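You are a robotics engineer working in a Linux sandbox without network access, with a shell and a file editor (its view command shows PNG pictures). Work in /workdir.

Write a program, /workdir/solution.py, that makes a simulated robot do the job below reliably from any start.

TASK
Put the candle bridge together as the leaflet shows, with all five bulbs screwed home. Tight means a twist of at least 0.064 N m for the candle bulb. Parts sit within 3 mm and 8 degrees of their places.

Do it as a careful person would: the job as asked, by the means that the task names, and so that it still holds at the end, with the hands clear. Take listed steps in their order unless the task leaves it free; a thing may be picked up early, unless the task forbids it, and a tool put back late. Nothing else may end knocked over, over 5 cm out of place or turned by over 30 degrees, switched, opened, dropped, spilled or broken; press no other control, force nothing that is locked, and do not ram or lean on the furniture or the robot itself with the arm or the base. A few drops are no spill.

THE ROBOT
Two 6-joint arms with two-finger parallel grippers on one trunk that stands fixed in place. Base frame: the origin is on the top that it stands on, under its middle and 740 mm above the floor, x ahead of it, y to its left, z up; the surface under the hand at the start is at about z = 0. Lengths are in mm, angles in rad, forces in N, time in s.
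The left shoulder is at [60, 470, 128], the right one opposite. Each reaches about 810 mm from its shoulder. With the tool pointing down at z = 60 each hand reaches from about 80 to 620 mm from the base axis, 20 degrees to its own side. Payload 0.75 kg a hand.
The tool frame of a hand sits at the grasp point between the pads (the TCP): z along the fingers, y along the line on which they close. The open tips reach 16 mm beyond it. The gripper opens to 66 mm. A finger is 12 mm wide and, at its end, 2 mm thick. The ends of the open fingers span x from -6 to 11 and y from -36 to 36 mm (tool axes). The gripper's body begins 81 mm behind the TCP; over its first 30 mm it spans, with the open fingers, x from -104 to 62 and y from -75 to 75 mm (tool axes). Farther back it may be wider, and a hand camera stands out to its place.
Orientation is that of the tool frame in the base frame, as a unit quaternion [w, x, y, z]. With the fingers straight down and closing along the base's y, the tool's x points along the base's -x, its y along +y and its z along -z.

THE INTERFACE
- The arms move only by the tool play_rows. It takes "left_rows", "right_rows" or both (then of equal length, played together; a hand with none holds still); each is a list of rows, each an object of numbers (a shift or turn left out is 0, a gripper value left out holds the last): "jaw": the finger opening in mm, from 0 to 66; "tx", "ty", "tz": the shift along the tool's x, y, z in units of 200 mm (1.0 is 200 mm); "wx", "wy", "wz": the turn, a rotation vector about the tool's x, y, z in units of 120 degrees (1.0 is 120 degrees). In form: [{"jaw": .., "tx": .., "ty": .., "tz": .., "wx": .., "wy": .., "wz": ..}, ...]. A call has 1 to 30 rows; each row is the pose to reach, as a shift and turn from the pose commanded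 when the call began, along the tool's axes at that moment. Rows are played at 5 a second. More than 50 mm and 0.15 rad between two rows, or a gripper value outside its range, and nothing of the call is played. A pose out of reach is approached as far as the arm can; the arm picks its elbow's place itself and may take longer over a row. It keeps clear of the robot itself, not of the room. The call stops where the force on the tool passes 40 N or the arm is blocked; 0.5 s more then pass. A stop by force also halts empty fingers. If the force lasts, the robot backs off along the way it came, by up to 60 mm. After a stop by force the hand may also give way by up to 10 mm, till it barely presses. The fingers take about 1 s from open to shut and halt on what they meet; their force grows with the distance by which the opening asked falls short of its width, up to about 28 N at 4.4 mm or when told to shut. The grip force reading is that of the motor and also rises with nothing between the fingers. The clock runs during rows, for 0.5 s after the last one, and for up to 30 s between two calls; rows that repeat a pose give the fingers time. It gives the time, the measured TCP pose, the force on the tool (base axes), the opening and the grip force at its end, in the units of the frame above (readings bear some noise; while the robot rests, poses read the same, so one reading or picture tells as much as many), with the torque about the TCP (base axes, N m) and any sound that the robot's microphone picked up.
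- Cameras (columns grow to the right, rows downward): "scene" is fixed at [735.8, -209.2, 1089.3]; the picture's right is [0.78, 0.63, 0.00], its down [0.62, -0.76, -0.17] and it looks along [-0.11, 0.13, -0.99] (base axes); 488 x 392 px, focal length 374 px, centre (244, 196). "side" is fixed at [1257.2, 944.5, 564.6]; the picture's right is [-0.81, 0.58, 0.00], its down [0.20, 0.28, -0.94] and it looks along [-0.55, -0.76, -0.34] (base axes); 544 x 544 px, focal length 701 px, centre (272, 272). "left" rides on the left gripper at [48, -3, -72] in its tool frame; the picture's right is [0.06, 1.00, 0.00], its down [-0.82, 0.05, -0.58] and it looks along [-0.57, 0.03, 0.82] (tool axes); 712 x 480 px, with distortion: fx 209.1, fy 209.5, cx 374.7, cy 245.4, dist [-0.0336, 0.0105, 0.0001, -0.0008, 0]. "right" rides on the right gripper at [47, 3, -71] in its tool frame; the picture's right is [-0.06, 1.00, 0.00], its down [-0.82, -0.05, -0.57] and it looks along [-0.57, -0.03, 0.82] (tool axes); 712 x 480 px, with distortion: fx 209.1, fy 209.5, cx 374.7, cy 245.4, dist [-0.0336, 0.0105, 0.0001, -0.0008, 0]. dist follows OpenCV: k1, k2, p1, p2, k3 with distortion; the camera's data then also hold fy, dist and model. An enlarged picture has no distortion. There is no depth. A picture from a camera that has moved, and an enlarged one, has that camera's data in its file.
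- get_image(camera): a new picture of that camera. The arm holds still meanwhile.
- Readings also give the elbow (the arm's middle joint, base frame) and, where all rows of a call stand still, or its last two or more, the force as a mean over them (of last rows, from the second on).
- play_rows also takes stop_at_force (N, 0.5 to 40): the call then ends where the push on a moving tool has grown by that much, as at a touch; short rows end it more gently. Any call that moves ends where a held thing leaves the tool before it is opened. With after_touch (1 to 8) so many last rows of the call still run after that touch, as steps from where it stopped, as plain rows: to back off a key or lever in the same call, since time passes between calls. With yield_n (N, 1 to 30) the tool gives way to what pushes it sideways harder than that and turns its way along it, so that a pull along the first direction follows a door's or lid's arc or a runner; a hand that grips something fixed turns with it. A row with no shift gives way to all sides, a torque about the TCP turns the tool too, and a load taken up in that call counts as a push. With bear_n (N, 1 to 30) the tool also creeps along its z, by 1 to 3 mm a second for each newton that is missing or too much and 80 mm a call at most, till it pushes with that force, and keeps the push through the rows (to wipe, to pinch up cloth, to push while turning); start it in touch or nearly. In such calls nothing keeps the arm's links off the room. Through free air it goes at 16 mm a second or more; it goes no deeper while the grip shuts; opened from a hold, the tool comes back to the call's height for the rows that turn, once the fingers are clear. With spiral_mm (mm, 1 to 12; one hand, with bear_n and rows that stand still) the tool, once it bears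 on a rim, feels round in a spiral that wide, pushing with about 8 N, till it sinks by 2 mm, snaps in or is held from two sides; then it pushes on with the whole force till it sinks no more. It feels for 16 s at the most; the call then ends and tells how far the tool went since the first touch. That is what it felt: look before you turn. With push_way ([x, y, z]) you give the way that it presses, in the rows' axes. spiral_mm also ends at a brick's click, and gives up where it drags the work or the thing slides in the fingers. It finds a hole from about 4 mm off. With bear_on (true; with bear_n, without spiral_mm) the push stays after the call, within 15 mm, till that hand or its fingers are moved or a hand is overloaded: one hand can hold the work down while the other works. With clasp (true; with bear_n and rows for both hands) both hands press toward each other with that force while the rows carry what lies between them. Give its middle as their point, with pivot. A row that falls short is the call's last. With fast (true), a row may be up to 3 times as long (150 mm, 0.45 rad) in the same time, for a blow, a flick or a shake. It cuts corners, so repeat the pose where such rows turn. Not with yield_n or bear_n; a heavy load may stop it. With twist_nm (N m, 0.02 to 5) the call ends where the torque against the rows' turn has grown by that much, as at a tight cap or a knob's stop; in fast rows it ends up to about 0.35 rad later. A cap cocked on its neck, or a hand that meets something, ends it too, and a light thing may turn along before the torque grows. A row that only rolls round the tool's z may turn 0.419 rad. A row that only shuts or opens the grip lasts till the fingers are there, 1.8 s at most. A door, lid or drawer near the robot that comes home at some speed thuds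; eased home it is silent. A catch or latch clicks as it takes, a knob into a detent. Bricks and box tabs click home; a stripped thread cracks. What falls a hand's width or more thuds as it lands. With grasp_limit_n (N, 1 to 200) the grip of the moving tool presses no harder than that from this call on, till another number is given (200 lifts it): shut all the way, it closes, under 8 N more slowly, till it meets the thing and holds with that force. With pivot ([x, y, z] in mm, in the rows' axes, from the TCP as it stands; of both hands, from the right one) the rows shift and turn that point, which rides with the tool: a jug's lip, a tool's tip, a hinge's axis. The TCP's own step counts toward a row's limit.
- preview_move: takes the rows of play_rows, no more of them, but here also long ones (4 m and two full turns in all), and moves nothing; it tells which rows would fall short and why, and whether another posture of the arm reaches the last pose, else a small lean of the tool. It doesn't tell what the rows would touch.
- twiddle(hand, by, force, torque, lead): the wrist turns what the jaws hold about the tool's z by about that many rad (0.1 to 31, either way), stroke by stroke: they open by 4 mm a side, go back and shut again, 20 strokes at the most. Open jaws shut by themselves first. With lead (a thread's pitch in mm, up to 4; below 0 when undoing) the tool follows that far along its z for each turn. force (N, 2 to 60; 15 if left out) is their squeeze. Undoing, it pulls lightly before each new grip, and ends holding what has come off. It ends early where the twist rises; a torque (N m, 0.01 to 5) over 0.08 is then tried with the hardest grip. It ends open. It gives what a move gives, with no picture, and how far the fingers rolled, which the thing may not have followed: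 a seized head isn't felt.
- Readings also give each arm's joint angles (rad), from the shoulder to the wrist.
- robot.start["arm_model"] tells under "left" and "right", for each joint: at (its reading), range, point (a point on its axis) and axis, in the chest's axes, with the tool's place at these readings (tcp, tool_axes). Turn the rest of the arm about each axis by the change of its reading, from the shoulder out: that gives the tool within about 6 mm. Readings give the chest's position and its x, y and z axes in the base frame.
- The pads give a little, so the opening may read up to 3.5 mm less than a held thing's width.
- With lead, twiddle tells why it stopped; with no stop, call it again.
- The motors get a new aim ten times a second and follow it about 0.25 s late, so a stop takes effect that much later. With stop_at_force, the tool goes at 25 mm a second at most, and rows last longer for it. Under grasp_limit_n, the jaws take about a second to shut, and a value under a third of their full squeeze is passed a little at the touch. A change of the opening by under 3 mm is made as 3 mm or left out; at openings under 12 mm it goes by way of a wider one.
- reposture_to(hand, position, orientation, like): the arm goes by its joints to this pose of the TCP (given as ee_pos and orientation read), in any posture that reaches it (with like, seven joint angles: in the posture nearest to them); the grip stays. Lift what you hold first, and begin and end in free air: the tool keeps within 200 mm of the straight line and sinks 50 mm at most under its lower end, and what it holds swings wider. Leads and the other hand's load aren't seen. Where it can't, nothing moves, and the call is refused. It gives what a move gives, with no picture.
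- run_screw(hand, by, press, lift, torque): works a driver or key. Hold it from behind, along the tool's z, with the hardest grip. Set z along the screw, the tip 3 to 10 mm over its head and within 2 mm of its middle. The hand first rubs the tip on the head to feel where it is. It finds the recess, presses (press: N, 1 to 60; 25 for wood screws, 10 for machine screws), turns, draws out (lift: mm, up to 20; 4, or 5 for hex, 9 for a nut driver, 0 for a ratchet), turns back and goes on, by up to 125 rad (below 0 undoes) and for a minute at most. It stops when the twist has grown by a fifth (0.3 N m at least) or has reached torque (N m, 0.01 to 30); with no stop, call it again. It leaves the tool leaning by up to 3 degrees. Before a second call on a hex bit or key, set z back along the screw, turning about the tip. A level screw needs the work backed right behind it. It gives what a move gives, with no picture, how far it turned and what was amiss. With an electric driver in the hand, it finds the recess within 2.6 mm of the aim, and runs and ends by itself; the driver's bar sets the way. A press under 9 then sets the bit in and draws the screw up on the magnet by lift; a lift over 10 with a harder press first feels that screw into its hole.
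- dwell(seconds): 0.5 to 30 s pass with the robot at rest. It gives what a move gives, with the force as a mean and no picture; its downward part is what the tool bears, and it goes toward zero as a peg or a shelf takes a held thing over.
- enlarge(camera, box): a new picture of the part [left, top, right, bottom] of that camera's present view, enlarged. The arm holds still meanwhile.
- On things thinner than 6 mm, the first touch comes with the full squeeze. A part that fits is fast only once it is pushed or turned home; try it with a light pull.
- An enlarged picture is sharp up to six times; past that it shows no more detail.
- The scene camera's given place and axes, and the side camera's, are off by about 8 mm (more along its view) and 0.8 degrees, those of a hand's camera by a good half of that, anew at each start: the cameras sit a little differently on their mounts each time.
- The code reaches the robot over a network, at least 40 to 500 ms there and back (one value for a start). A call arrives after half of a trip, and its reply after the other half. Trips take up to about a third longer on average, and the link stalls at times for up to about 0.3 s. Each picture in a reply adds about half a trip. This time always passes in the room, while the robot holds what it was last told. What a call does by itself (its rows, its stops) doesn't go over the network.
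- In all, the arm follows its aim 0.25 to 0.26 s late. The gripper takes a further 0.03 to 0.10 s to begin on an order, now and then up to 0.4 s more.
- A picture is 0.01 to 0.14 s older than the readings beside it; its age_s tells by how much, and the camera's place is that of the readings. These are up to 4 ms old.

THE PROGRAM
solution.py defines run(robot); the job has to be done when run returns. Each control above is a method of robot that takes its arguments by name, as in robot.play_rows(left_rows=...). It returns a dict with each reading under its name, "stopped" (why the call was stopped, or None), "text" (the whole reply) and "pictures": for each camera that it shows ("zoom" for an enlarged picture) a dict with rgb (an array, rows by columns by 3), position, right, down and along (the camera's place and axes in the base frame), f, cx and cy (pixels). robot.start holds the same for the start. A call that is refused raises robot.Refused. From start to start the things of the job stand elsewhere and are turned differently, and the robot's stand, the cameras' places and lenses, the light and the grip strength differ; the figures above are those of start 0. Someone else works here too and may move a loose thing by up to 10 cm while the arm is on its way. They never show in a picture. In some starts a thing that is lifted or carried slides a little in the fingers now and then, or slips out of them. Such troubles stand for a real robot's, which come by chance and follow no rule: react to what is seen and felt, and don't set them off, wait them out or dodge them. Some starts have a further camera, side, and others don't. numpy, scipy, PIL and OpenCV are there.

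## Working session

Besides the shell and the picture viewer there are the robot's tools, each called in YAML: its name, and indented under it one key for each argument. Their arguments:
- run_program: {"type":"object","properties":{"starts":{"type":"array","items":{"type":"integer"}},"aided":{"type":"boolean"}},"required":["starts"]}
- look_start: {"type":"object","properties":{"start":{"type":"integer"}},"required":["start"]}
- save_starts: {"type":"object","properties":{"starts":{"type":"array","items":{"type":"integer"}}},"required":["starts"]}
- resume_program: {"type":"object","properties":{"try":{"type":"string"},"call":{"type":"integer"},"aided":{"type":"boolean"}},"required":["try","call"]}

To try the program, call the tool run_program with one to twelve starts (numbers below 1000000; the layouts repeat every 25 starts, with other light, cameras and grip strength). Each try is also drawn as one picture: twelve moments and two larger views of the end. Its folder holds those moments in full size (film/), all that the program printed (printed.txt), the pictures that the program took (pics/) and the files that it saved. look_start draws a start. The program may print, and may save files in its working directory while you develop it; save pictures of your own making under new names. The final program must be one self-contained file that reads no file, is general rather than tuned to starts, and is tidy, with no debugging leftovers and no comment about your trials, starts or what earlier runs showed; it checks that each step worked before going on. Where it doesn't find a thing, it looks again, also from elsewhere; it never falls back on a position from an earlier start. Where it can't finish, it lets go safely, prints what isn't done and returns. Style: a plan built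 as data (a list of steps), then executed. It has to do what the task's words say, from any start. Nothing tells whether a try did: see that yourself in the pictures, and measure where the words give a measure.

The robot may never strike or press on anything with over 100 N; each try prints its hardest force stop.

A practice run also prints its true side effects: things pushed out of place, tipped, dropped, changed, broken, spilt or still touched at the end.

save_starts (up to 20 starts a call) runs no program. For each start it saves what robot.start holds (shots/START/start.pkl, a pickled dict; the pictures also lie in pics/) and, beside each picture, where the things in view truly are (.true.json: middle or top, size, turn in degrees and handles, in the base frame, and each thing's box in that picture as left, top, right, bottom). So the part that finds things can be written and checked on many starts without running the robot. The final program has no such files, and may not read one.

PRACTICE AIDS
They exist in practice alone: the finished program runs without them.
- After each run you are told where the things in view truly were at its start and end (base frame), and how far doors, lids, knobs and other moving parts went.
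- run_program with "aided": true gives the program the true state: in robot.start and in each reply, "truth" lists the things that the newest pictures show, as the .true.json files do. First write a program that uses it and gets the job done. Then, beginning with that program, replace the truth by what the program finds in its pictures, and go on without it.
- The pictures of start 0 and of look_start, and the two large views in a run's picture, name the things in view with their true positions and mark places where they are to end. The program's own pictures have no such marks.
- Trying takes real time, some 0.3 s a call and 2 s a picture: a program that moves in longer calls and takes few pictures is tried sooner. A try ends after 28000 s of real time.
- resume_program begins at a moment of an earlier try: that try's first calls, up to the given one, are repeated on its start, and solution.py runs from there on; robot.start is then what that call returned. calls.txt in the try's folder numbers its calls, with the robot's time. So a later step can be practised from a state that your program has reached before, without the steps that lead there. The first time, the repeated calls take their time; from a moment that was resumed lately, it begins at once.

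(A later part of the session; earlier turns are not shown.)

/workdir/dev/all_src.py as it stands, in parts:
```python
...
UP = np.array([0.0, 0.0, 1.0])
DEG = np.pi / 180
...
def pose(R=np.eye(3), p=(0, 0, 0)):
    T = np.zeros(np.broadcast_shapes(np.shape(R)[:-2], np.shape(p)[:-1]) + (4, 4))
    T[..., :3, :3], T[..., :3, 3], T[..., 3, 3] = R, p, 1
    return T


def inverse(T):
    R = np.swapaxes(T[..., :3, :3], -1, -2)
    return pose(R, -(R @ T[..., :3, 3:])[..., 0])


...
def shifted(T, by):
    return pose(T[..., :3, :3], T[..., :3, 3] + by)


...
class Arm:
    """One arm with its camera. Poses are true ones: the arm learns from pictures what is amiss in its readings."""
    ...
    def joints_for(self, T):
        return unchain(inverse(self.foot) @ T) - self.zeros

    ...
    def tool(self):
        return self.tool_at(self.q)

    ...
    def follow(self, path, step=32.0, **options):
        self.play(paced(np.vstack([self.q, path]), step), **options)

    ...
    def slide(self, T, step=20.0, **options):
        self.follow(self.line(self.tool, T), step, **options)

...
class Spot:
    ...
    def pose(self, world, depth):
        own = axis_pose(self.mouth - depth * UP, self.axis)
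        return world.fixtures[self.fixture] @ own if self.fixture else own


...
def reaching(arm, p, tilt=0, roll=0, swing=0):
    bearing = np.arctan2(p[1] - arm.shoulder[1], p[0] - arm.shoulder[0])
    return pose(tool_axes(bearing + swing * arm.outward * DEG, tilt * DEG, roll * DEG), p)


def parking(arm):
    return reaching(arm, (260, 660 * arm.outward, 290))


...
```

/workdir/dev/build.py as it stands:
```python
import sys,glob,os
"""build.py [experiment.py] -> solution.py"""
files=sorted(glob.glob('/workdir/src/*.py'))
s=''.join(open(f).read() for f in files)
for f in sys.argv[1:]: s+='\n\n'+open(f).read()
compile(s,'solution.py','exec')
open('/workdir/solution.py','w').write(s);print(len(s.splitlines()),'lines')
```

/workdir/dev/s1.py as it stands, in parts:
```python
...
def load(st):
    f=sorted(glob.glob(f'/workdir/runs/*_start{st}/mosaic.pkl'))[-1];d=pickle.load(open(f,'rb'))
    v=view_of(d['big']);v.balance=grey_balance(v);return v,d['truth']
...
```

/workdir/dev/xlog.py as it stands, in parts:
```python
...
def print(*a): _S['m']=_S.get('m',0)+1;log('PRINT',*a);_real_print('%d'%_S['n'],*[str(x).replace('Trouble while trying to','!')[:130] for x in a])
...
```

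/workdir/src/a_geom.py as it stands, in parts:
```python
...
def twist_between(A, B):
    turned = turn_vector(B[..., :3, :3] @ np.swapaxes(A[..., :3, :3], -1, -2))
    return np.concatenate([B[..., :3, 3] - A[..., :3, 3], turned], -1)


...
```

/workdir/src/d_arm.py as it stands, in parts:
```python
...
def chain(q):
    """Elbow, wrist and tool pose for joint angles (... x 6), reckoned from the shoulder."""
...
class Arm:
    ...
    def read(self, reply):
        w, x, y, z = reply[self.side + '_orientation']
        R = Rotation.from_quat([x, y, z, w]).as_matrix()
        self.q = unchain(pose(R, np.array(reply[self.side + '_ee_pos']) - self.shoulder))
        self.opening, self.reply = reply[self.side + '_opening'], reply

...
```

```bash
cd /workdir/dev; cat > y3.py <<'E'
import pickle,numpy as np,cv2,sys
exec(open('/workdir/src/a_geom.py').read());exec(open('/workdir/src/d_arm.py').read())
np.set_printoptions(precision=1,suppress=True,linewidth=200)
D=pickle.load(open('/workdir/runs/026_start0/D.pkl','rb'))
j0=np.array(D[0][5]);f=lambda x:' '.join('%5.1f'%v for v in x)
for s,c,q,q2,qt,j,fo,n,F,Tq in D:
    t=twist_between(chain(q2)[2],chain(qt)[2])
    print('%2d'%s,'lag',f((q2-c)*1000),'| true-read',f((qt-q2)*1000),'|',f(t[:3]),'|',' '.join('%3d'%x for x in np.round((np.array(j)-j0)*1000)[[0,1,3,4,5,6]]))
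E
python3 y3.py
```

```text
 0 lag  -5.8  -1.4  18.3  -1.2  -5.0  -4.5 | true-read   0.1   1.8  -2.1   1.2   0.4  -1.2 |   0.1   0.5  -0.2 |   0   0   0   0   0   0
 0 lag  -5.3  -0.9  16.9  -1.3  -4.6  -4.2 | true-read   0.4   2.2  -2.6   0.2   0.8  -0.0 |   0.2   0.6  -0.2 |   0   2  -2   0   0   0
 0 lag  -5.0  -0.7  16.1  -1.3  -4.7  -4.1 | true-read   0.3   1.8  -2.1   0.6   0.3  -0.3 |   0.2   0.5  -0.2 |   1   2  -2   0   0   2
 1 lag  -3.5   1.8  11.9  -3.8  -2.6  -1.6 | true-read   0.2   1.8  -1.9   0.8   0.7  -1.1 |   0.1   0.4  -0.3 |   3   3  -4  -1   0   4
 1 lag  -2.5   2.9   8.0  -5.8  -0.5  -0.6 | true-read   0.5   1.4  -1.4   0.3   0.5   0.0 |  -0.0   0.4  -0.3 |   5   7  -7  -3   2   7
 1 lag  -2.7   9.7  -1.9   0.2  10.9  -2.2 | true-read   0.2   1.1  -0.5   0.2  -0.5   0.1 |   0.1   0.3  -0.4 |   7  14 -16   6  13   5
 1 lag  -3.5   9.3  -3.7  -0.3  11.7  -4.2 | true-read   0.2   0.8  -0.3   0.2  -0.5   0.0 |   0.0   0.3  -0.3 |   7  14 -16   6  13   5
 1 lag  -4.0   9.3  -5.6  -1.5  11.3  -4.8 | true-read  -0.3   1.3  -0.9   0.9   0.6  -1.3 |   0.1   0.1  -0.4 |   7  16 -18   6  11   5
 1 lag  -4.9   8.4  -6.2  -2.2   7.3  -5.9 | true-read  -0.1   1.0  -1.1   0.5   0.3  -0.6 |   0.1   0.2  -0.1 |   7  16 -18   6   7   5
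 1 lag  -5.6   7.8  -6.8  -0.4   7.7  -7.0 | true-read  -0.0   1.1  -1.3   0.5   0.6  -0.8 |   0.1   0.2  -0.2 |   7  16 -18   9   6   5
 1 lag  -5.3   9.5  -7.0  -1.4   8.8  -5.1 | true-read  -0.1   1.9  -2.2  -0.1   0.9  -0.3 |   0.3   0.2  -0.3 |   8  19 -18   9   6   7
 1 lag  -3.4  11.4 -11.2  -2.3  11.1  -2.7 | true-read   0.3   0.6  -0.1   0.2   0.1   0.2 |  -0.1   0.2  -0.3 |  12  21 -18   9   6  12
 1 lag  -3.5  10.2  -8.4  -3.8   4.9  -2.6 | true-read  -0.3   1.2  -1.1   0.6   0.1  -0.5 |   0.2   0.2  -0.3 |  12  21 -16   9   0  12
 1 lag  -2.6   9.3  -8.5  -5.8   5.9  -1.4 | true-read  -0.1   1.7  -2.0   0.8   1.0  -0.0 |   0.1   0.3  -0.3 |  14  23 -14   7  -1  14
 1 lag  -3.4   8.7  -8.5  -4.3   6.2  -2.5 | true-read   0.3   0.9  -0.9   0.4   0.4   0.3 |  -0.1   0.3  -0.2 |  14  23 -14   9  -1  14
 1 lag  -3.0   7.4  -6.0  -5.3   4.3   0.4 | true-read   0.5   1.6  -4.0  -1.2   4.0   1.4 |   0.1   0.2   0.3 |  15  23 -11   9  -3  18
 1 lag  -2.8   6.6  -6.5  -5.7   4.7   1.2 | true-read   1.1   1.9  -3.9  -1.9   3.7   2.0 |  -0.0   0.3   0.1 |  17  23 -11   9  -5  19
-2 lag   0.0   9.1  -4.4  -3.8   2.0   3.6 | true-read   0.9   1.9  -3.9  -1.5   3.7   1.8 |  -0.0   0.3   0.2 |  17  23  -9   9  -5  21
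-2 lag   2.4  11.1  -1.3  -1.0   5.0   6.0 | true-read   0.8   1.9  -4.5  -1.6   4.5   1.7 |   0.0   0.2   0.3 |  17  23  -9  11   0  21
-2 lag   4.2  13.0   0.9   0.2   1.7   6.1 | true-read   1.0   2.4  -4.6  -2.1   4.0   1.9 |   0.1   0.4   0.1 |  17  23  -9  11   4  19
-2 lag   5.9  14.8   3.5   2.2  -0.6   6.9 | true-read   0.1   2.1  -3.8   0.0   2.8   0.4 |   0.2   0.3   0.1 |  17  23  -9  11  -1  18
-2 lag   7.6  17.1   4.5  -4.5  -1.5   8.3 | true-read  -0.0   2.5  -4.0  -0.1   3.1   0.4 |   0.3   0.3  -0.1 |  17  23  -9   0   0  18
-2 lag   6.8  19.1   4.5  -2.5   4.6   6.8 | true-read   0.4   0.9  -0.3   0.0  -0.7   0.7 |   0.0   0.3  -0.3 |  15  23  -9   0   7  14
-2 lag   6.1  20.8   4.3  -0.5   5.4   4.3 | true-read   0.5   0.8  -0.1  -0.1  -0.5   0.8 |  -0.1   0.3  -0.4 |  12  23 -12   0   9  11
-2 lag   6.2  22.4   6.5   1.5   3.4   3.3 | true-read   0.4   0.8  -0.9   0.0   0.3  -0.2 |  -0.0   0.3  -0.1 |  10  21 -12   0  11   7
-2 lag   6.6  23.4  -0.5   3.3   9.8   1.4 | true-read   0.5   1.8  -1.3  -0.3  -0.3   0.1 |   0.1   0.5  -0.5 |   8  21 -21   0  18   2
-2 lag   4.4  25.5  -6.6   4.9  13.0  -1.8 | true-read  -0.1   1.5  -1.6   1.0   0.6  -1.2 |   0.1   0.3  -0.2 |   5  21 -30   0  25  -2
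-2 lag   5.2  26.5  -4.8   1.4  10.5  -2.2 | true-read  -0.5   2.2  -3.0   2.1   1.9  -1.9 |   0.2   0.3  -0.2 |   3  21 -30  -5  23  -5
-2 lag   6.8  27.9  -3.6  -2.9   8.8   0.7 | true-read   0.0   2.3  -3.1   1.3   1.5  -1.2 |   0.2   0.5  -0.2 |   3  19 -32 -10  25  -3
-2 lag   6.4  29.5  -6.7  -0.3  14.1   2.2 | true-read  -0.1   2.4  -3.6   1.2   1.9  -0.9 |   0.2   0.5  -0.1 |   1  19 -35 -12  30  -3
-2 lag   7.1  31.3 -14.1   0.8  21.1   1.7 | true-read  -0.2   2.6  -3.9   2.1   3.1  -1.2 |   0.0   0.4  -0.2 |   0  19 -44 -12  39  -7
-2 lag   3.2  31.3 -10.8   2.7   7.0  -3.5 | true-read  -0.2   2.4  -3.4   1.9   2.4  -1.5 |   0.1   0.4  -0.2 |  -7  17 -44 -12  28 -14
-2 lag   3.2  29.6  -7.4   4.8   4.8  -4.5 | true-read  -0.6   3.2  -5.2   1.6   4.0  -1.1 |   0.3   0.3  -0.0 |  -9  14 -44 -12  28 -17
 0 lag   2.7  28.9  -6.6   5.0   4.8  -4.8 | true-read  -0.3   3.1  -5.0   1.3   3.9  -0.8 |   0.3   0.4  -0.1 |  -9  12 -42 -12  28 -17
 0 lag   2.5  27.4  -5.1   4.8   5.1  -4.7 | true-read  -0.5   3.0  -5.0   1.8   3.2  -1.3 |   0.4   0.4   0.0 | -11  12 -40 -12  28 -17
 0 lag   2.2  26.8  -4.9   4.8   5.4  -4.8 | true-read  -0.5   3.1  -4.8   1.7   3.1  -1.2 |   0.3   0.4  -0.1 | -11  10 -40 -12  28 -17
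-1 lag   2.7  27.6  -4.7  -1.1   8.1  -0.1 | true-read  -0.3   2.3  -3.5   1.8   2.8  -1.1 |   0.1   0.3  -0.2 | -11  10 -40 -19  32 -14
-1 lag   3.7  27.9  -3.9  -2.8   7.0   1.0 | true-read  -0.2   2.7  -4.1   1.6   3.3  -1.0 |   0.1   0.4  -0.1 | -11   9 -40 -21  32 -14
-1 lag   4.5  27.6  -4.6  -1.6  10.0   1.5 | true-read  -0.3   2.4  -4.0   1.4   3.2  -0.9 |   0.2   0.3  -0.1 | -11   9 -42 -21  35 -14
-1 lag   5.5  27.9  -4.3  -0.7   8.9   2.6 | true-read  -0.3   2.8  -4.3   1.3   3.3  -0.9 |   0.2   0.3  -0.1 | -11   9 -44 -22  37 -14
-1 lag   6.8  28.5  -3.4  -0.2   9.2   4.2 | true-read  -0.8   2.5  -4.7   1.9   3.3  -1.6 |   0.4   0.3   0.2 | -11   7 -44 -22  37 -14
-1 lag   7.2  29.9  -6.3   1.0  14.3   4.3 | true-read  -0.6   1.8  -2.5   1.8   1.9  -1.5 |   0.2   0.2  -0.2 | -11   7 -45 -21  42 -14
-1 lag   7.9  29.5  -6.2   1.8  16.4   4.7 | true-read  -0.4   2.9  -5.2   1.5   3.5  -1.0 |   0.3   0.4   0.1 | -11   7 -49 -22  46 -16
-1 lag   6.2  30.4 -14.7   2.9  20.6   2.2 | true-read  -0.4   2.3  -3.9   1.5   2.7  -0.8 |   0.2   0.3   0.0 | -14   5 -56 -22  51 -19
-1 lag   7.0  30.8 -14.3   3.8  19.6   2.3 | true-read  -0.5   1.8  -3.0   1.6   1.9  -1.0 |   0.2   0.2   0.0 | -14   5 -58 -22  51 -19
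-1 lag   7.8  31.1 -13.8   4.7  18.2   2.9 | true-read  -0.7   2.9  -4.4   1.8   3.1  -1.3 |   0.4   0.3  -0.1 | -14   5 -58 -22  51 -21
 3 lag   4.3  27.8 -17.4   0.4  16.2  -0.7 | true-read  -0.5   2.3  -3.5   1.5   2.3  -0.8 |   0.3   0.3  -0.1 | -14   3 -59 -22  49 -21
 3 lag   1.6  25.4 -12.9  -5.8   9.4  -2.1 | true-read  -0.6   1.3  -2.1   1.5   1.8  -0.7 |   0.1   0.1  -0.1 | -14   3 -51 -26  37 -19
 3 lag  -1.6  21.5 -14.7  -6.4  14.1  -5.1 | true-read  -0.1   2.4  -3.7   1.2   2.9  -0.4 |   0.1   0.3  -0.1 | -14   3 -51 -24  37 -19
 3 lag  -1.9  18.5 -16.8  -9.3  13.3  -1.8 | true-read  -0.0   2.5  -3.9   0.7   3.0  -0.2 |   0.2   0.3  -0.1 | -13   3 -49 -24  33 -12
 3 lag  -3.0  16.3 -19.1  -2.9  13.5  -0.5 | true-read  -0.4   2.0  -3.5   1.0   3.3  -0.8 |   0.2   0.1  -0.0 | -11   3 -49 -15  32  -9
 3 lag  -0.3  13.0 -19.6  -5.8  13.8   2.0 | true-read  -0.5   2.7  -4.2   1.3   3.4  -0.8 |   0.3   0.2  -0.1 |  -4   3 -47 -14  28  -3
 3 lag   0.0  13.2 -20.6  -2.7  15.1   2.7 | true-read  -0.3   2.4  -3.7   1.2   2.8  -1.3 |   0.2   0.3  -0.1 |  -2   7 -45 -10  26   0
 3 lag  -1.0  10.5 -16.8  -5.7  12.4  -0.4 | true-read  -0.7   2.0  -2.2   1.3   1.1  -1.7 |   0.4   0.2  -0.3 |   0   9 -38  -8  21   0
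 3 lag   1.0   8.5 -11.0  -8.7   5.7   3.1 | true-read  -0.5   1.2  -0.7   1.3   0.2  -1.7 |   0.2   0.1  -0.4 |   5   9 -28  -8  11   7
 3 lag   0.1   8.1 -13.2  -9.4  12.8   4.0 | true-read  -0.1   1.6  -1.2   0.6   0.3  -0.7 |   0.1   0.3  -0.4 |   8  12 -28  -7  16  11
 3 lag  -1.9   6.6 -12.6  -6.6   9.0   2.3 | true-read  -0.2   1.6  -1.6   1.0   0.7  -1.1 |   0.2   0.3  -0.3 |   8  14 -26   0   9  12
 3 lag  -1.9   8.7 -14.7  -3.6  13.8  -1.0 | true-read  -0.0   1.6  -3.0   0.5   2.1   0.0 |   0.1   0.3   0.1 |  12  19 -25   6  11  12
```

```bash
cd /workdir/dev; cat > y4.py <<'E'
import pickle,numpy as np,cv2,sys
exec(open('/workdir/src/a_geom.py').read());exec(open('/workdir/src/d_arm.py').read())
D=pickle.load(open('/workdir/runs/026_start0/D.pkl','rb'))
f=lambda x:' '.join('%5.1f'%v for v in x)
T0=chain(D[0][1])[2];Q0=chain(D[0][3])[2]
for s,c,q,q2,qt,j,fo,n,F,Tq in D:
    a=twist_between(T0,chain(c)[2]);b=twist_between(Q0,chain(q2)[2]);R=T0[:3,:3]
    print('%2d'%s,f(a[:3]),'|',f(b[:3]),'||',f(a[3:]*1000),'|',f(b[3:]*1000),'|',f(F),'|',f(np.array(Tq)*100))
print(D[0][1],Rotation.from_matrix(Q0[:3,:3]).as_quat())
E
python3 y4.py; sed -n 100,104p ../runs/026_start0/calls.txt | cut -c1-600
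```

```text
 0   0.0   0.0   0.0 |   0.0   0.0   0.0 ||   0.0   0.0   0.0 |   0.0   0.0   0.0 |  -4.4  -5.5  -2.6 |   9.0  -7.0   8.0
 0   0.0   0.0   0.0 |   0.0   0.3   0.2 ||   0.0   0.0   0.0 |   0.4  -0.4   0.2 |  -3.9  -5.3  -1.8 |   6.0  -5.0   6.0
 0   0.0   0.0   0.0 |   0.0   0.6   0.4 ||   0.0   0.0   0.0 |   0.8  -0.8   0.5 |  -4.4  -4.0  -1.3 |   5.0  -6.0   3.0
 1  -0.5   0.6  -0.8 |  -0.3   1.8  -0.3 ||   0.3   1.8   0.1 |  -0.2   0.2  -0.2 |  -4.4  -6.5  -3.3 |   5.0  -4.0   2.0
 1  -0.9   1.1  -1.7 |  -0.6   2.8  -0.4 ||   0.6   3.5   0.2 |  -0.5   0.5   0.0 |  -4.2  -4.4  -1.4 |  -3.0   5.0   7.0
 1  -1.4   1.7  -2.5 |  -1.6   4.3  -2.2 ||   0.9   5.3   0.3 |  -2.4  11.8   1.7 |  -4.9  -5.1  -1.9 |   2.0  -2.0  -6.0
 1  -1.8   2.3  -3.4 |  -1.5   4.6  -2.1 ||   1.1   7.0   0.4 |  -2.0  11.4   2.7 |  -3.2  -4.7  -2.0 |  -1.0   0.0  -6.0
 1  -2.3   2.8  -4.2 |  -1.4   5.1  -2.2 ||   1.4   8.8   0.4 |  -1.1  10.6   2.9 |  -3.6  -3.8  -0.9 |  -6.0   4.0  -3.0
 1  -2.8   3.4  -5.0 |  -0.9   5.8  -2.0 ||   1.7  10.5   0.5 |   2.2   7.7   3.0 |   0.3  -1.1   1.2 |  -8.0   7.0  -1.0
 1  -3.2   3.9  -5.9 |  -1.3   6.3  -2.3 ||   1.9  12.3   0.6 |   4.0   9.8   3.3 |  -1.4  -3.2  -0.1 |   4.0  -9.0   2.0
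 1  -3.7   4.5  -6.7 |  -1.8   6.8  -4.1 ||   2.2  14.1   0.7 |   2.3  13.2   2.0 |  -3.2  -3.3  -1.1 |   2.0  -9.0   4.0
 1  -4.2   5.0  -7.6 |  -2.6   8.3  -4.6 ||   2.5  15.8   0.7 |   2.5  15.1   1.9 |  -2.2  -3.6  -0.1 |  -6.0   6.0   4.0
 1  -4.6   5.6  -8.4 |  -2.4   9.0  -5.3 ||   2.7  17.6   0.8 |   5.1  12.7   1.6 |   3.3   1.6   2.2 |  -5.0   8.0   4.0
 1  -5.1   6.1  -9.3 |  -3.2   9.5  -5.7 ||   3.0  19.3   0.8 |   4.4  13.3   1.5 |   2.5   0.2   2.0 |   2.0   5.0   6.0
 1  -5.6   6.7 -10.1 |  -3.6   9.8  -6.2 ||   3.2  21.1   0.9 |   5.6  15.7   1.7 |   1.3   2.5   2.8 | -11.0   2.0   3.0
 1  -6.0   7.2 -10.9 |  -4.2  10.3  -7.2 ||   3.5  22.9   1.0 |   6.6  17.2  -0.5 |   2.1   0.6   3.0 |  -5.0   6.0  10.0
 1  -6.5   7.8 -11.8 |  -4.8  10.8  -7.4 ||   3.7  24.6   1.0 |   7.4  18.2  -0.9 |   0.0  -1.1   0.9 |  -6.0   4.0   8.0
-2  -5.6   6.7 -10.1 |  -5.0  11.2  -7.7 ||   3.2  21.1   0.9 |   7.5  18.2  -0.4 |  -0.7  -0.5   0.5 |  -2.0  -1.0   0.0
-2  -4.6   5.6  -8.4 |  -6.0  10.6  -8.5 ||   2.7  17.6   0.8 |   3.6  23.2  -0.3 |  -0.9  -0.6  -0.4 |   5.0  -6.0  -6.0
-2  -3.7   4.5  -6.7 |  -5.7  10.6  -8.4 ||   2.2  14.1   0.7 |   3.5  21.1   1.2 |   0.1   0.4   1.2 |  -1.0   5.0   1.0
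-2  -2.8   3.4  -5.0 |  -5.6  10.4  -8.5 ||   1.7  10.5   0.5 |   3.1  20.8   1.9 |   1.2   2.8   0.6 |   1.0   5.0  -6.0
-2  -1.8   2.3  -3.4 |  -4.4   9.3  -8.5 ||   1.1   7.0   0.4 |  -3.3  14.6   2.3 |  -1.0  -0.7  -1.0 |   9.0   2.0  -9.0
-2  -0.9   1.1  -1.7 |  -4.0   7.5  -8.4 ||   0.6   3.5   0.2 |  -8.8  17.6   2.9 |  -3.3  -2.8  -3.2 |   6.0  -4.0  -4.0
-2   0.0   0.0   0.0 |  -3.0   6.4  -7.6 ||   0.0   0.0   0.0 | -10.3  16.3   4.3 |  -0.1   1.4   0.1 |  -5.0  11.0  -8.0
-2   0.9  -1.1   1.7 |  -2.3   5.6  -7.5 ||  -0.6  -3.5  -0.2 | -11.0  15.3   5.0 |  -0.2   0.6  -2.3 |   8.0  -2.0  -5.0
-2   1.8  -2.3   3.4 |  -1.6   5.0  -4.2 ||  -1.2  -7.0  -0.4 | -11.1  12.7   7.1 |  -2.3  -1.9  -2.2 |   7.0   0.0  -4.0
-2   2.7  -3.4   5.1 |   0.4   3.7  -1.5 ||  -1.8 -10.5  -0.6 | -10.9   8.8   7.7 |  -2.2  -1.6  -2.5 |   4.0   0.0  -7.0
-2   3.6  -4.6   6.7 |   1.6   2.6  -0.9 ||  -2.4 -14.0  -0.9 | -14.3   2.9   8.6 |  -1.0  -1.1  -2.4 |   8.0   1.0   7.0
-2   4.5  -5.8   8.4 |   2.6   1.7  -0.3 ||  -3.0 -17.6  -1.1 | -17.7  -2.0   7.3 |   0.8   1.9  -2.2 |  -2.0  -2.0   5.0
-2   5.3  -6.9  10.1 |   3.1   0.6   1.3 ||  -3.7 -21.1  -1.4 | -18.7  -0.5   5.6 |  -2.3  -1.0  -2.2 |   4.0  -8.0  -2.0
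-2   6.2  -8.1  11.8 |   3.8  -0.0   4.2 ||  -4.3 -24.6  -1.7 | -19.6  -2.3   6.6 |  -2.4  -1.5  -3.2 |  11.0   2.0  -7.0
-2   7.1  -9.3  13.5 |   7.3  -1.1   5.9 ||  -5.0 -28.1  -2.0 | -12.9 -13.8   6.8 |   5.0   7.1   1.4 |  -3.0   5.0  -6.0
-2   7.9 -10.5  15.2 |   7.7  -2.2   7.4 ||  -5.7 -31.6  -2.3 | -12.0 -16.5   7.5 |   6.3   6.4   1.5 |  -3.0  -4.0  -4.0
 0   7.9 -10.5  15.2 |   7.7  -2.5   7.5 ||  -5.7 -31.6  -2.3 | -12.0 -16.3   7.3 |   4.3   5.5   1.5 |  -2.0   0.0  -5.0
 0   7.9 -10.5  15.2 |   7.5  -3.0   7.6 ||  -5.7 -31.6  -2.3 | -12.3 -16.2   6.9 |   5.8   5.2   1.5 |   2.0   2.0  -6.0
 0   7.9 -10.5  15.2 |   7.6  -3.2   7.8 ||  -5.7 -31.6  -2.3 | -12.3 -16.3   6.7 |   5.4   5.7   1.0 |   1.0   0.0  -5.0
-1   8.3 -11.1  16.0 |   8.2  -4.6   8.0 ||  -6.0 -33.3  -2.4 | -18.0 -18.1   2.9 |   3.4   2.7   0.5 |  -3.0   4.0   9.0
-1   8.8 -11.7  16.8 |   8.6  -5.0   8.4 ||  -6.4 -35.1  -2.6 | -19.1 -20.6   2.6 |   3.6   1.4   0.2 |   1.0   4.0   3.0
-1   9.2 -12.3  17.7 |   8.2  -5.4   9.5 ||  -6.7 -36.8  -2.8 | -19.8 -20.0   2.9 |  -1.9  -1.2  -3.0 |   8.0   1.0   3.0
-1   9.6 -12.9  18.5 |   8.3  -5.4  10.1 ||  -7.1 -38.6  -2.9 | -18.9 -20.9   2.9 |   1.3   1.7  -0.6 |  -4.0   9.0  -2.0
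-1  10.0 -13.5  19.4 |   8.1  -5.5  10.2 ||  -7.4 -40.3  -3.1 | -19.7 -20.6   2.6 |  -0.9  -0.7  -2.5 |   6.0  -4.0 -10.0
-1  10.4 -14.1  20.2 |   8.0  -6.0  11.0 ||  -7.8 -42.1  -3.3 | -21.5 -18.9   2.9 |  -2.2  -1.0  -3.3 |  10.0  -1.0  -3.0
-1  10.8 -14.7  21.1 |   7.8  -6.5  11.9 ||  -8.1 -43.8  -3.5 | -22.4 -18.8   3.1 |  -1.5  -2.0  -2.2 |  11.0   2.0  -1.0
-1  11.3 -15.3  21.9 |   9.2  -7.1  15.1 ||  -8.5 -45.5  -3.7 | -20.5 -22.8   3.5 |  -2.2  -1.0  -3.3 |   8.0   0.0  -5.0
-1  11.7 -15.9  22.7 |   9.3  -7.1  15.7 ||  -8.9 -47.3  -3.8 | -19.9 -24.1   4.1 |   0.1   1.3  -0.6 |  -2.0  10.0  -7.0
-1  12.1 -16.5  23.6 |   9.5  -7.2  16.3 ||  -9.2 -49.0  -4.0 | -19.0 -25.5   4.2 |  -2.2  -0.7  -1.1 |   4.0   2.0  -8.0
 3  10.8 -14.7  21.1 |  10.5  -6.9  17.1 ||  -8.1 -43.8  -3.5 | -15.9 -30.7   4.0 |   1.5   1.8   0.2 |  -3.0  10.0  -1.0
 3   9.6 -12.9  18.5 |  11.2  -6.8  14.8 ||  -7.1 -38.6  -2.9 | -16.5 -33.6   2.8 |   5.3   4.9   3.2 |  -8.0   4.0   6.0
 3   8.3 -11.1  16.0 |  10.6  -7.0  14.6 ||  -6.0 -33.3  -2.4 | -16.3 -30.5   2.7 |   4.6   3.0   2.3 | -11.0   3.0   5.0
 3   7.1  -9.3  13.5 |   9.9  -5.5  14.6 ||  -5.0 -28.1  -2.0 | -12.2 -30.5  -0.3 |   3.6   2.2   3.3 | -11.0   4.0   8.0
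 3   5.8  -7.5  10.9 |   8.3  -3.2  14.2 ||  -4.0 -22.8  -1.5 |  -3.2 -23.5  -1.9 |  -0.7  -1.2   1.4 |  -2.0  -5.0   4.0
 3   4.5  -5.8   8.4 |   6.1  -1.0  13.6 ||  -3.0 -17.6  -1.1 |  -1.0 -21.9  -1.1 |   1.8   2.0   3.4 |  -6.0   4.0   7.0
 3   3.1  -4.0   5.9 |   4.2   1.2  11.3 ||  -2.1 -12.3  -0.8 |   2.0 -13.9  -1.0 |  -1.2  -1.5   0.6 |   0.0  -6.0  -4.0
 3   1.8  -2.3   3.4 |   3.4   1.9   8.9 ||  -1.2  -7.0  -0.4 |   0.9 -12.9   1.0 |   1.6   0.9   2.2 | -10.0  10.0  -3.0
 3   0.5  -0.6   0.8 |   1.7   4.0   5.8 ||  -0.3  -1.8  -0.1 |   2.9 -10.6   0.1 |   2.2   0.6   1.9 | -15.0   8.0   6.0
 3  -0.9   1.1  -1.7 |   0.1   4.7   3.7 ||   0.6   3.5   0.2 |   0.3  -2.5  -1.2 |   0.0  -0.6   1.2 |  -9.0  -2.0   6.0
 3  -2.3   2.8  -4.2 |  -0.6   6.3   2.2 ||   1.4   8.8   0.4 |   6.0   0.9  -1.4 |   0.0  -0.4   1.5 |  -8.0   0.0  -2.0
 3  -3.7   4.5  -6.7 |  -2.6   8.1  -1.1 ||   2.2  14.1   0.7 |   4.4  10.6   1.9 |  -0.2  -0.7   1.2 |  -2.0  -1.0   1.0
[ 0.79612933  0.33466679  1.22558251  0.02510007  1.10705195 -0.01525794] [-0.38096139  0.89567116  0.09689673  0.20797266]
100 142.3 s play_rows
101 142.7 s enlarge
102 144.4 s play_rows
103 144.7 s enlarge
104 146.3 s play_rows
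```

```bash
cd /workdir/dev; cat > x13.py <<'E'
import pickle
def run(robot):
    arms={s:Arm(robot,s) for s in('left','right')};D=[]
    for s in arms: arms[s].follow(arms[s].joints_for(parking(arms[s]))[None])
    a=arms['right'];T=reaching(a,(424,-80,250),25,0,0)
    a.follow(a.joints_for(shifted(T,40*UP))[None]);a.slide(T);F=open('log.txt','w')
    f=lambda x:' '.join('%5.1f'%v for v in x)
    for name,key,vals,n in (('tiny','tz',[.01/200,-.01/200]*5,2),('z1','tz',[1/200]*18,2),('z1r1','tz',[1/200]*10,1),('z.05','tz',[.05/200]*10,2),('x.5','tx',[.5/200]*14,2),('ry','wy',[.001/(120*DEG)]*18,2),('rz','wz',[.001/(120*DEG)]*14,2),('z2r6','tz',[2/200]*10,6)):
        T0=a.tool;q0=a.q;print(name,file=F)
        for v in vals:
            a.read(robot.play_rows(right_rows=[{key:v*(k+1)/n} for k in range(n)]));t=twist_between(pose(),inverse(T0)@a.tool);R=a.tool[:3,:3]
            print(f(t[:3]),'|',f(t[3:]*1000),'|',f((a.q-q0)*1000),'|',f(R.T@a.reply['right_force']),'|',f(R.T@a.reply['right_torque']*100),file=F,flush=True)
    print(a.reply['text'])
E
python3 build.py x13.py
```

```text
2343 lines
```

run_program:
  starts: [0]

```text
start 0: the program ran to its end; ended at 159 s after 108 calls; force stops 0; side effects: none; picture: runs/027_start0/film.png
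truly, at the start (base frame, mm): candle bridge middle [460.0, 0.0, 79.0], turned 90.0 degrees; drip cup middle [662.0, -250.0, 15.0], turned 31.0 degrees; candle sleeve middle [343.0, -444.0, 10.0], turned 150.0 degrees; drip cup middle [584.0, -248.0, 14.0], turned 147.0 degrees; candle sleeve middle [579.0, -375.0, 42.0], turned 90.0 degrees; drip cup middle [515.0, -300.0, 18.0], turned 90.0 degrees; candle sleeve middle [480.0, -230.0, 28.0], turned -3.0 degrees; drip cup middle [423.0, -284.0, 18.0], turned -152.0 degrees; candle sleeve middle [423.0, -350.0, 42.0], turned 176.0 degrees; drip cup middle [309.0, -228.0, 6.0], turned -8.0 degrees; candle sleeve middle [314.0, -366.0, 30.0], turned 178.0 degrees; wooden tree middle [582.0, 207.0, 24.0], turned 65.0 degrees; wooden tree middle [561.0, 294.0, 32.0], turned 88.0 degrees; wooden tree middle [532.0, 209.0, 9.0], turned -2.0 degrees; wooden tree middle [601.0, 244.0, 24.0], turned -101.0 degrees; candle bulb middle [642.0, 209.0, 9.0], turned 1.0 degrees
truly, at the end (base frame, mm): candle bridge middle [460.0, 0.0, 79.0], turned 90.0 degrees; drip cup middle [662.0, -250.0, 15.0], turned 31.0 degrees; candle sleeve middle [343.0, -444.0, 10.0], turned 150.0 degrees; drip cup middle [584.0, -248.0, 14.0], turned 147.0 degrees; candle sleeve middle [579.0, -375.0, 42.0], turned 90.0 degrees; drip cup middle [515.0, -300.0, 18.0], turned 90.0 degrees; candle sleeve middle [480.0, -230.0, 28.0], turned -3.0 degrees; drip cup middle [423.0, -284.0, 18.0], turned -152.0 degrees; candle sleeve middle [423.0, -350.0, 42.0], turned 176.0 degrees; drip cup middle [309.0, -228.0, 6.0], turned -8.0 degrees; candle sleeve middle [314.0, -366.0, 30.0], turned 178.0 degrees; wooden tree middle [582.0, 207.0, 24.0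], turned 65.0 degrees; wooden tree middle [561.0, 294.0, 32.0], turned 88.0 degrees; wooden tree middle [532.0, 209.0, 9.0], turned -2.0 degrees; wooden tree middle [601.0, 244.0, 24.0], turned -101.0 degrees; candle bulb middle [642.0, 209.0, 9.0], turned 1.0 degrees
t: 158.7
left_ee_pos: [255.5, 662.0, 291.0]
left_orientation: [0.005, -0.372, 0.928, -0.005]
left_force: [-0.1, -0.3, 0.4]
left_torque: [0.01, -0.01, -0.03]
left_opening: 65.9
left_gripper_force: 0.1
left_joint angles: [-0.785, -0.267, 0.0, 1.644, 0.012, 1.759, -0.021]
left_elbow: [45.1, 454.9, 433.0]
right_ee_pos: [430.0, -69.5, 212.1]
right_orientation: [0.194, -0.389, 0.896, 0.087]
right_force: [-1.3, -1.8, 1.2]
right_torque: [-0.08, 0.0, 0.02]
right_opening: 65.9
right_gripper_force: 0.0
right_joint angles: [0.824, 0.363, 0.0, 1.185, 0.003, 1.164, 0.002]
right_elbow: [170.1, -351.1, 387.0]
right joints allow a turn about the tool's z of: [2.967, -2.967]
chest position: [-0.2, -0.0, 128.0]
chest axes: [[1.0, 0.0, 0.0], [0.0, 1.0, 0.0], [0.0, 0.0, 1.0]]
```

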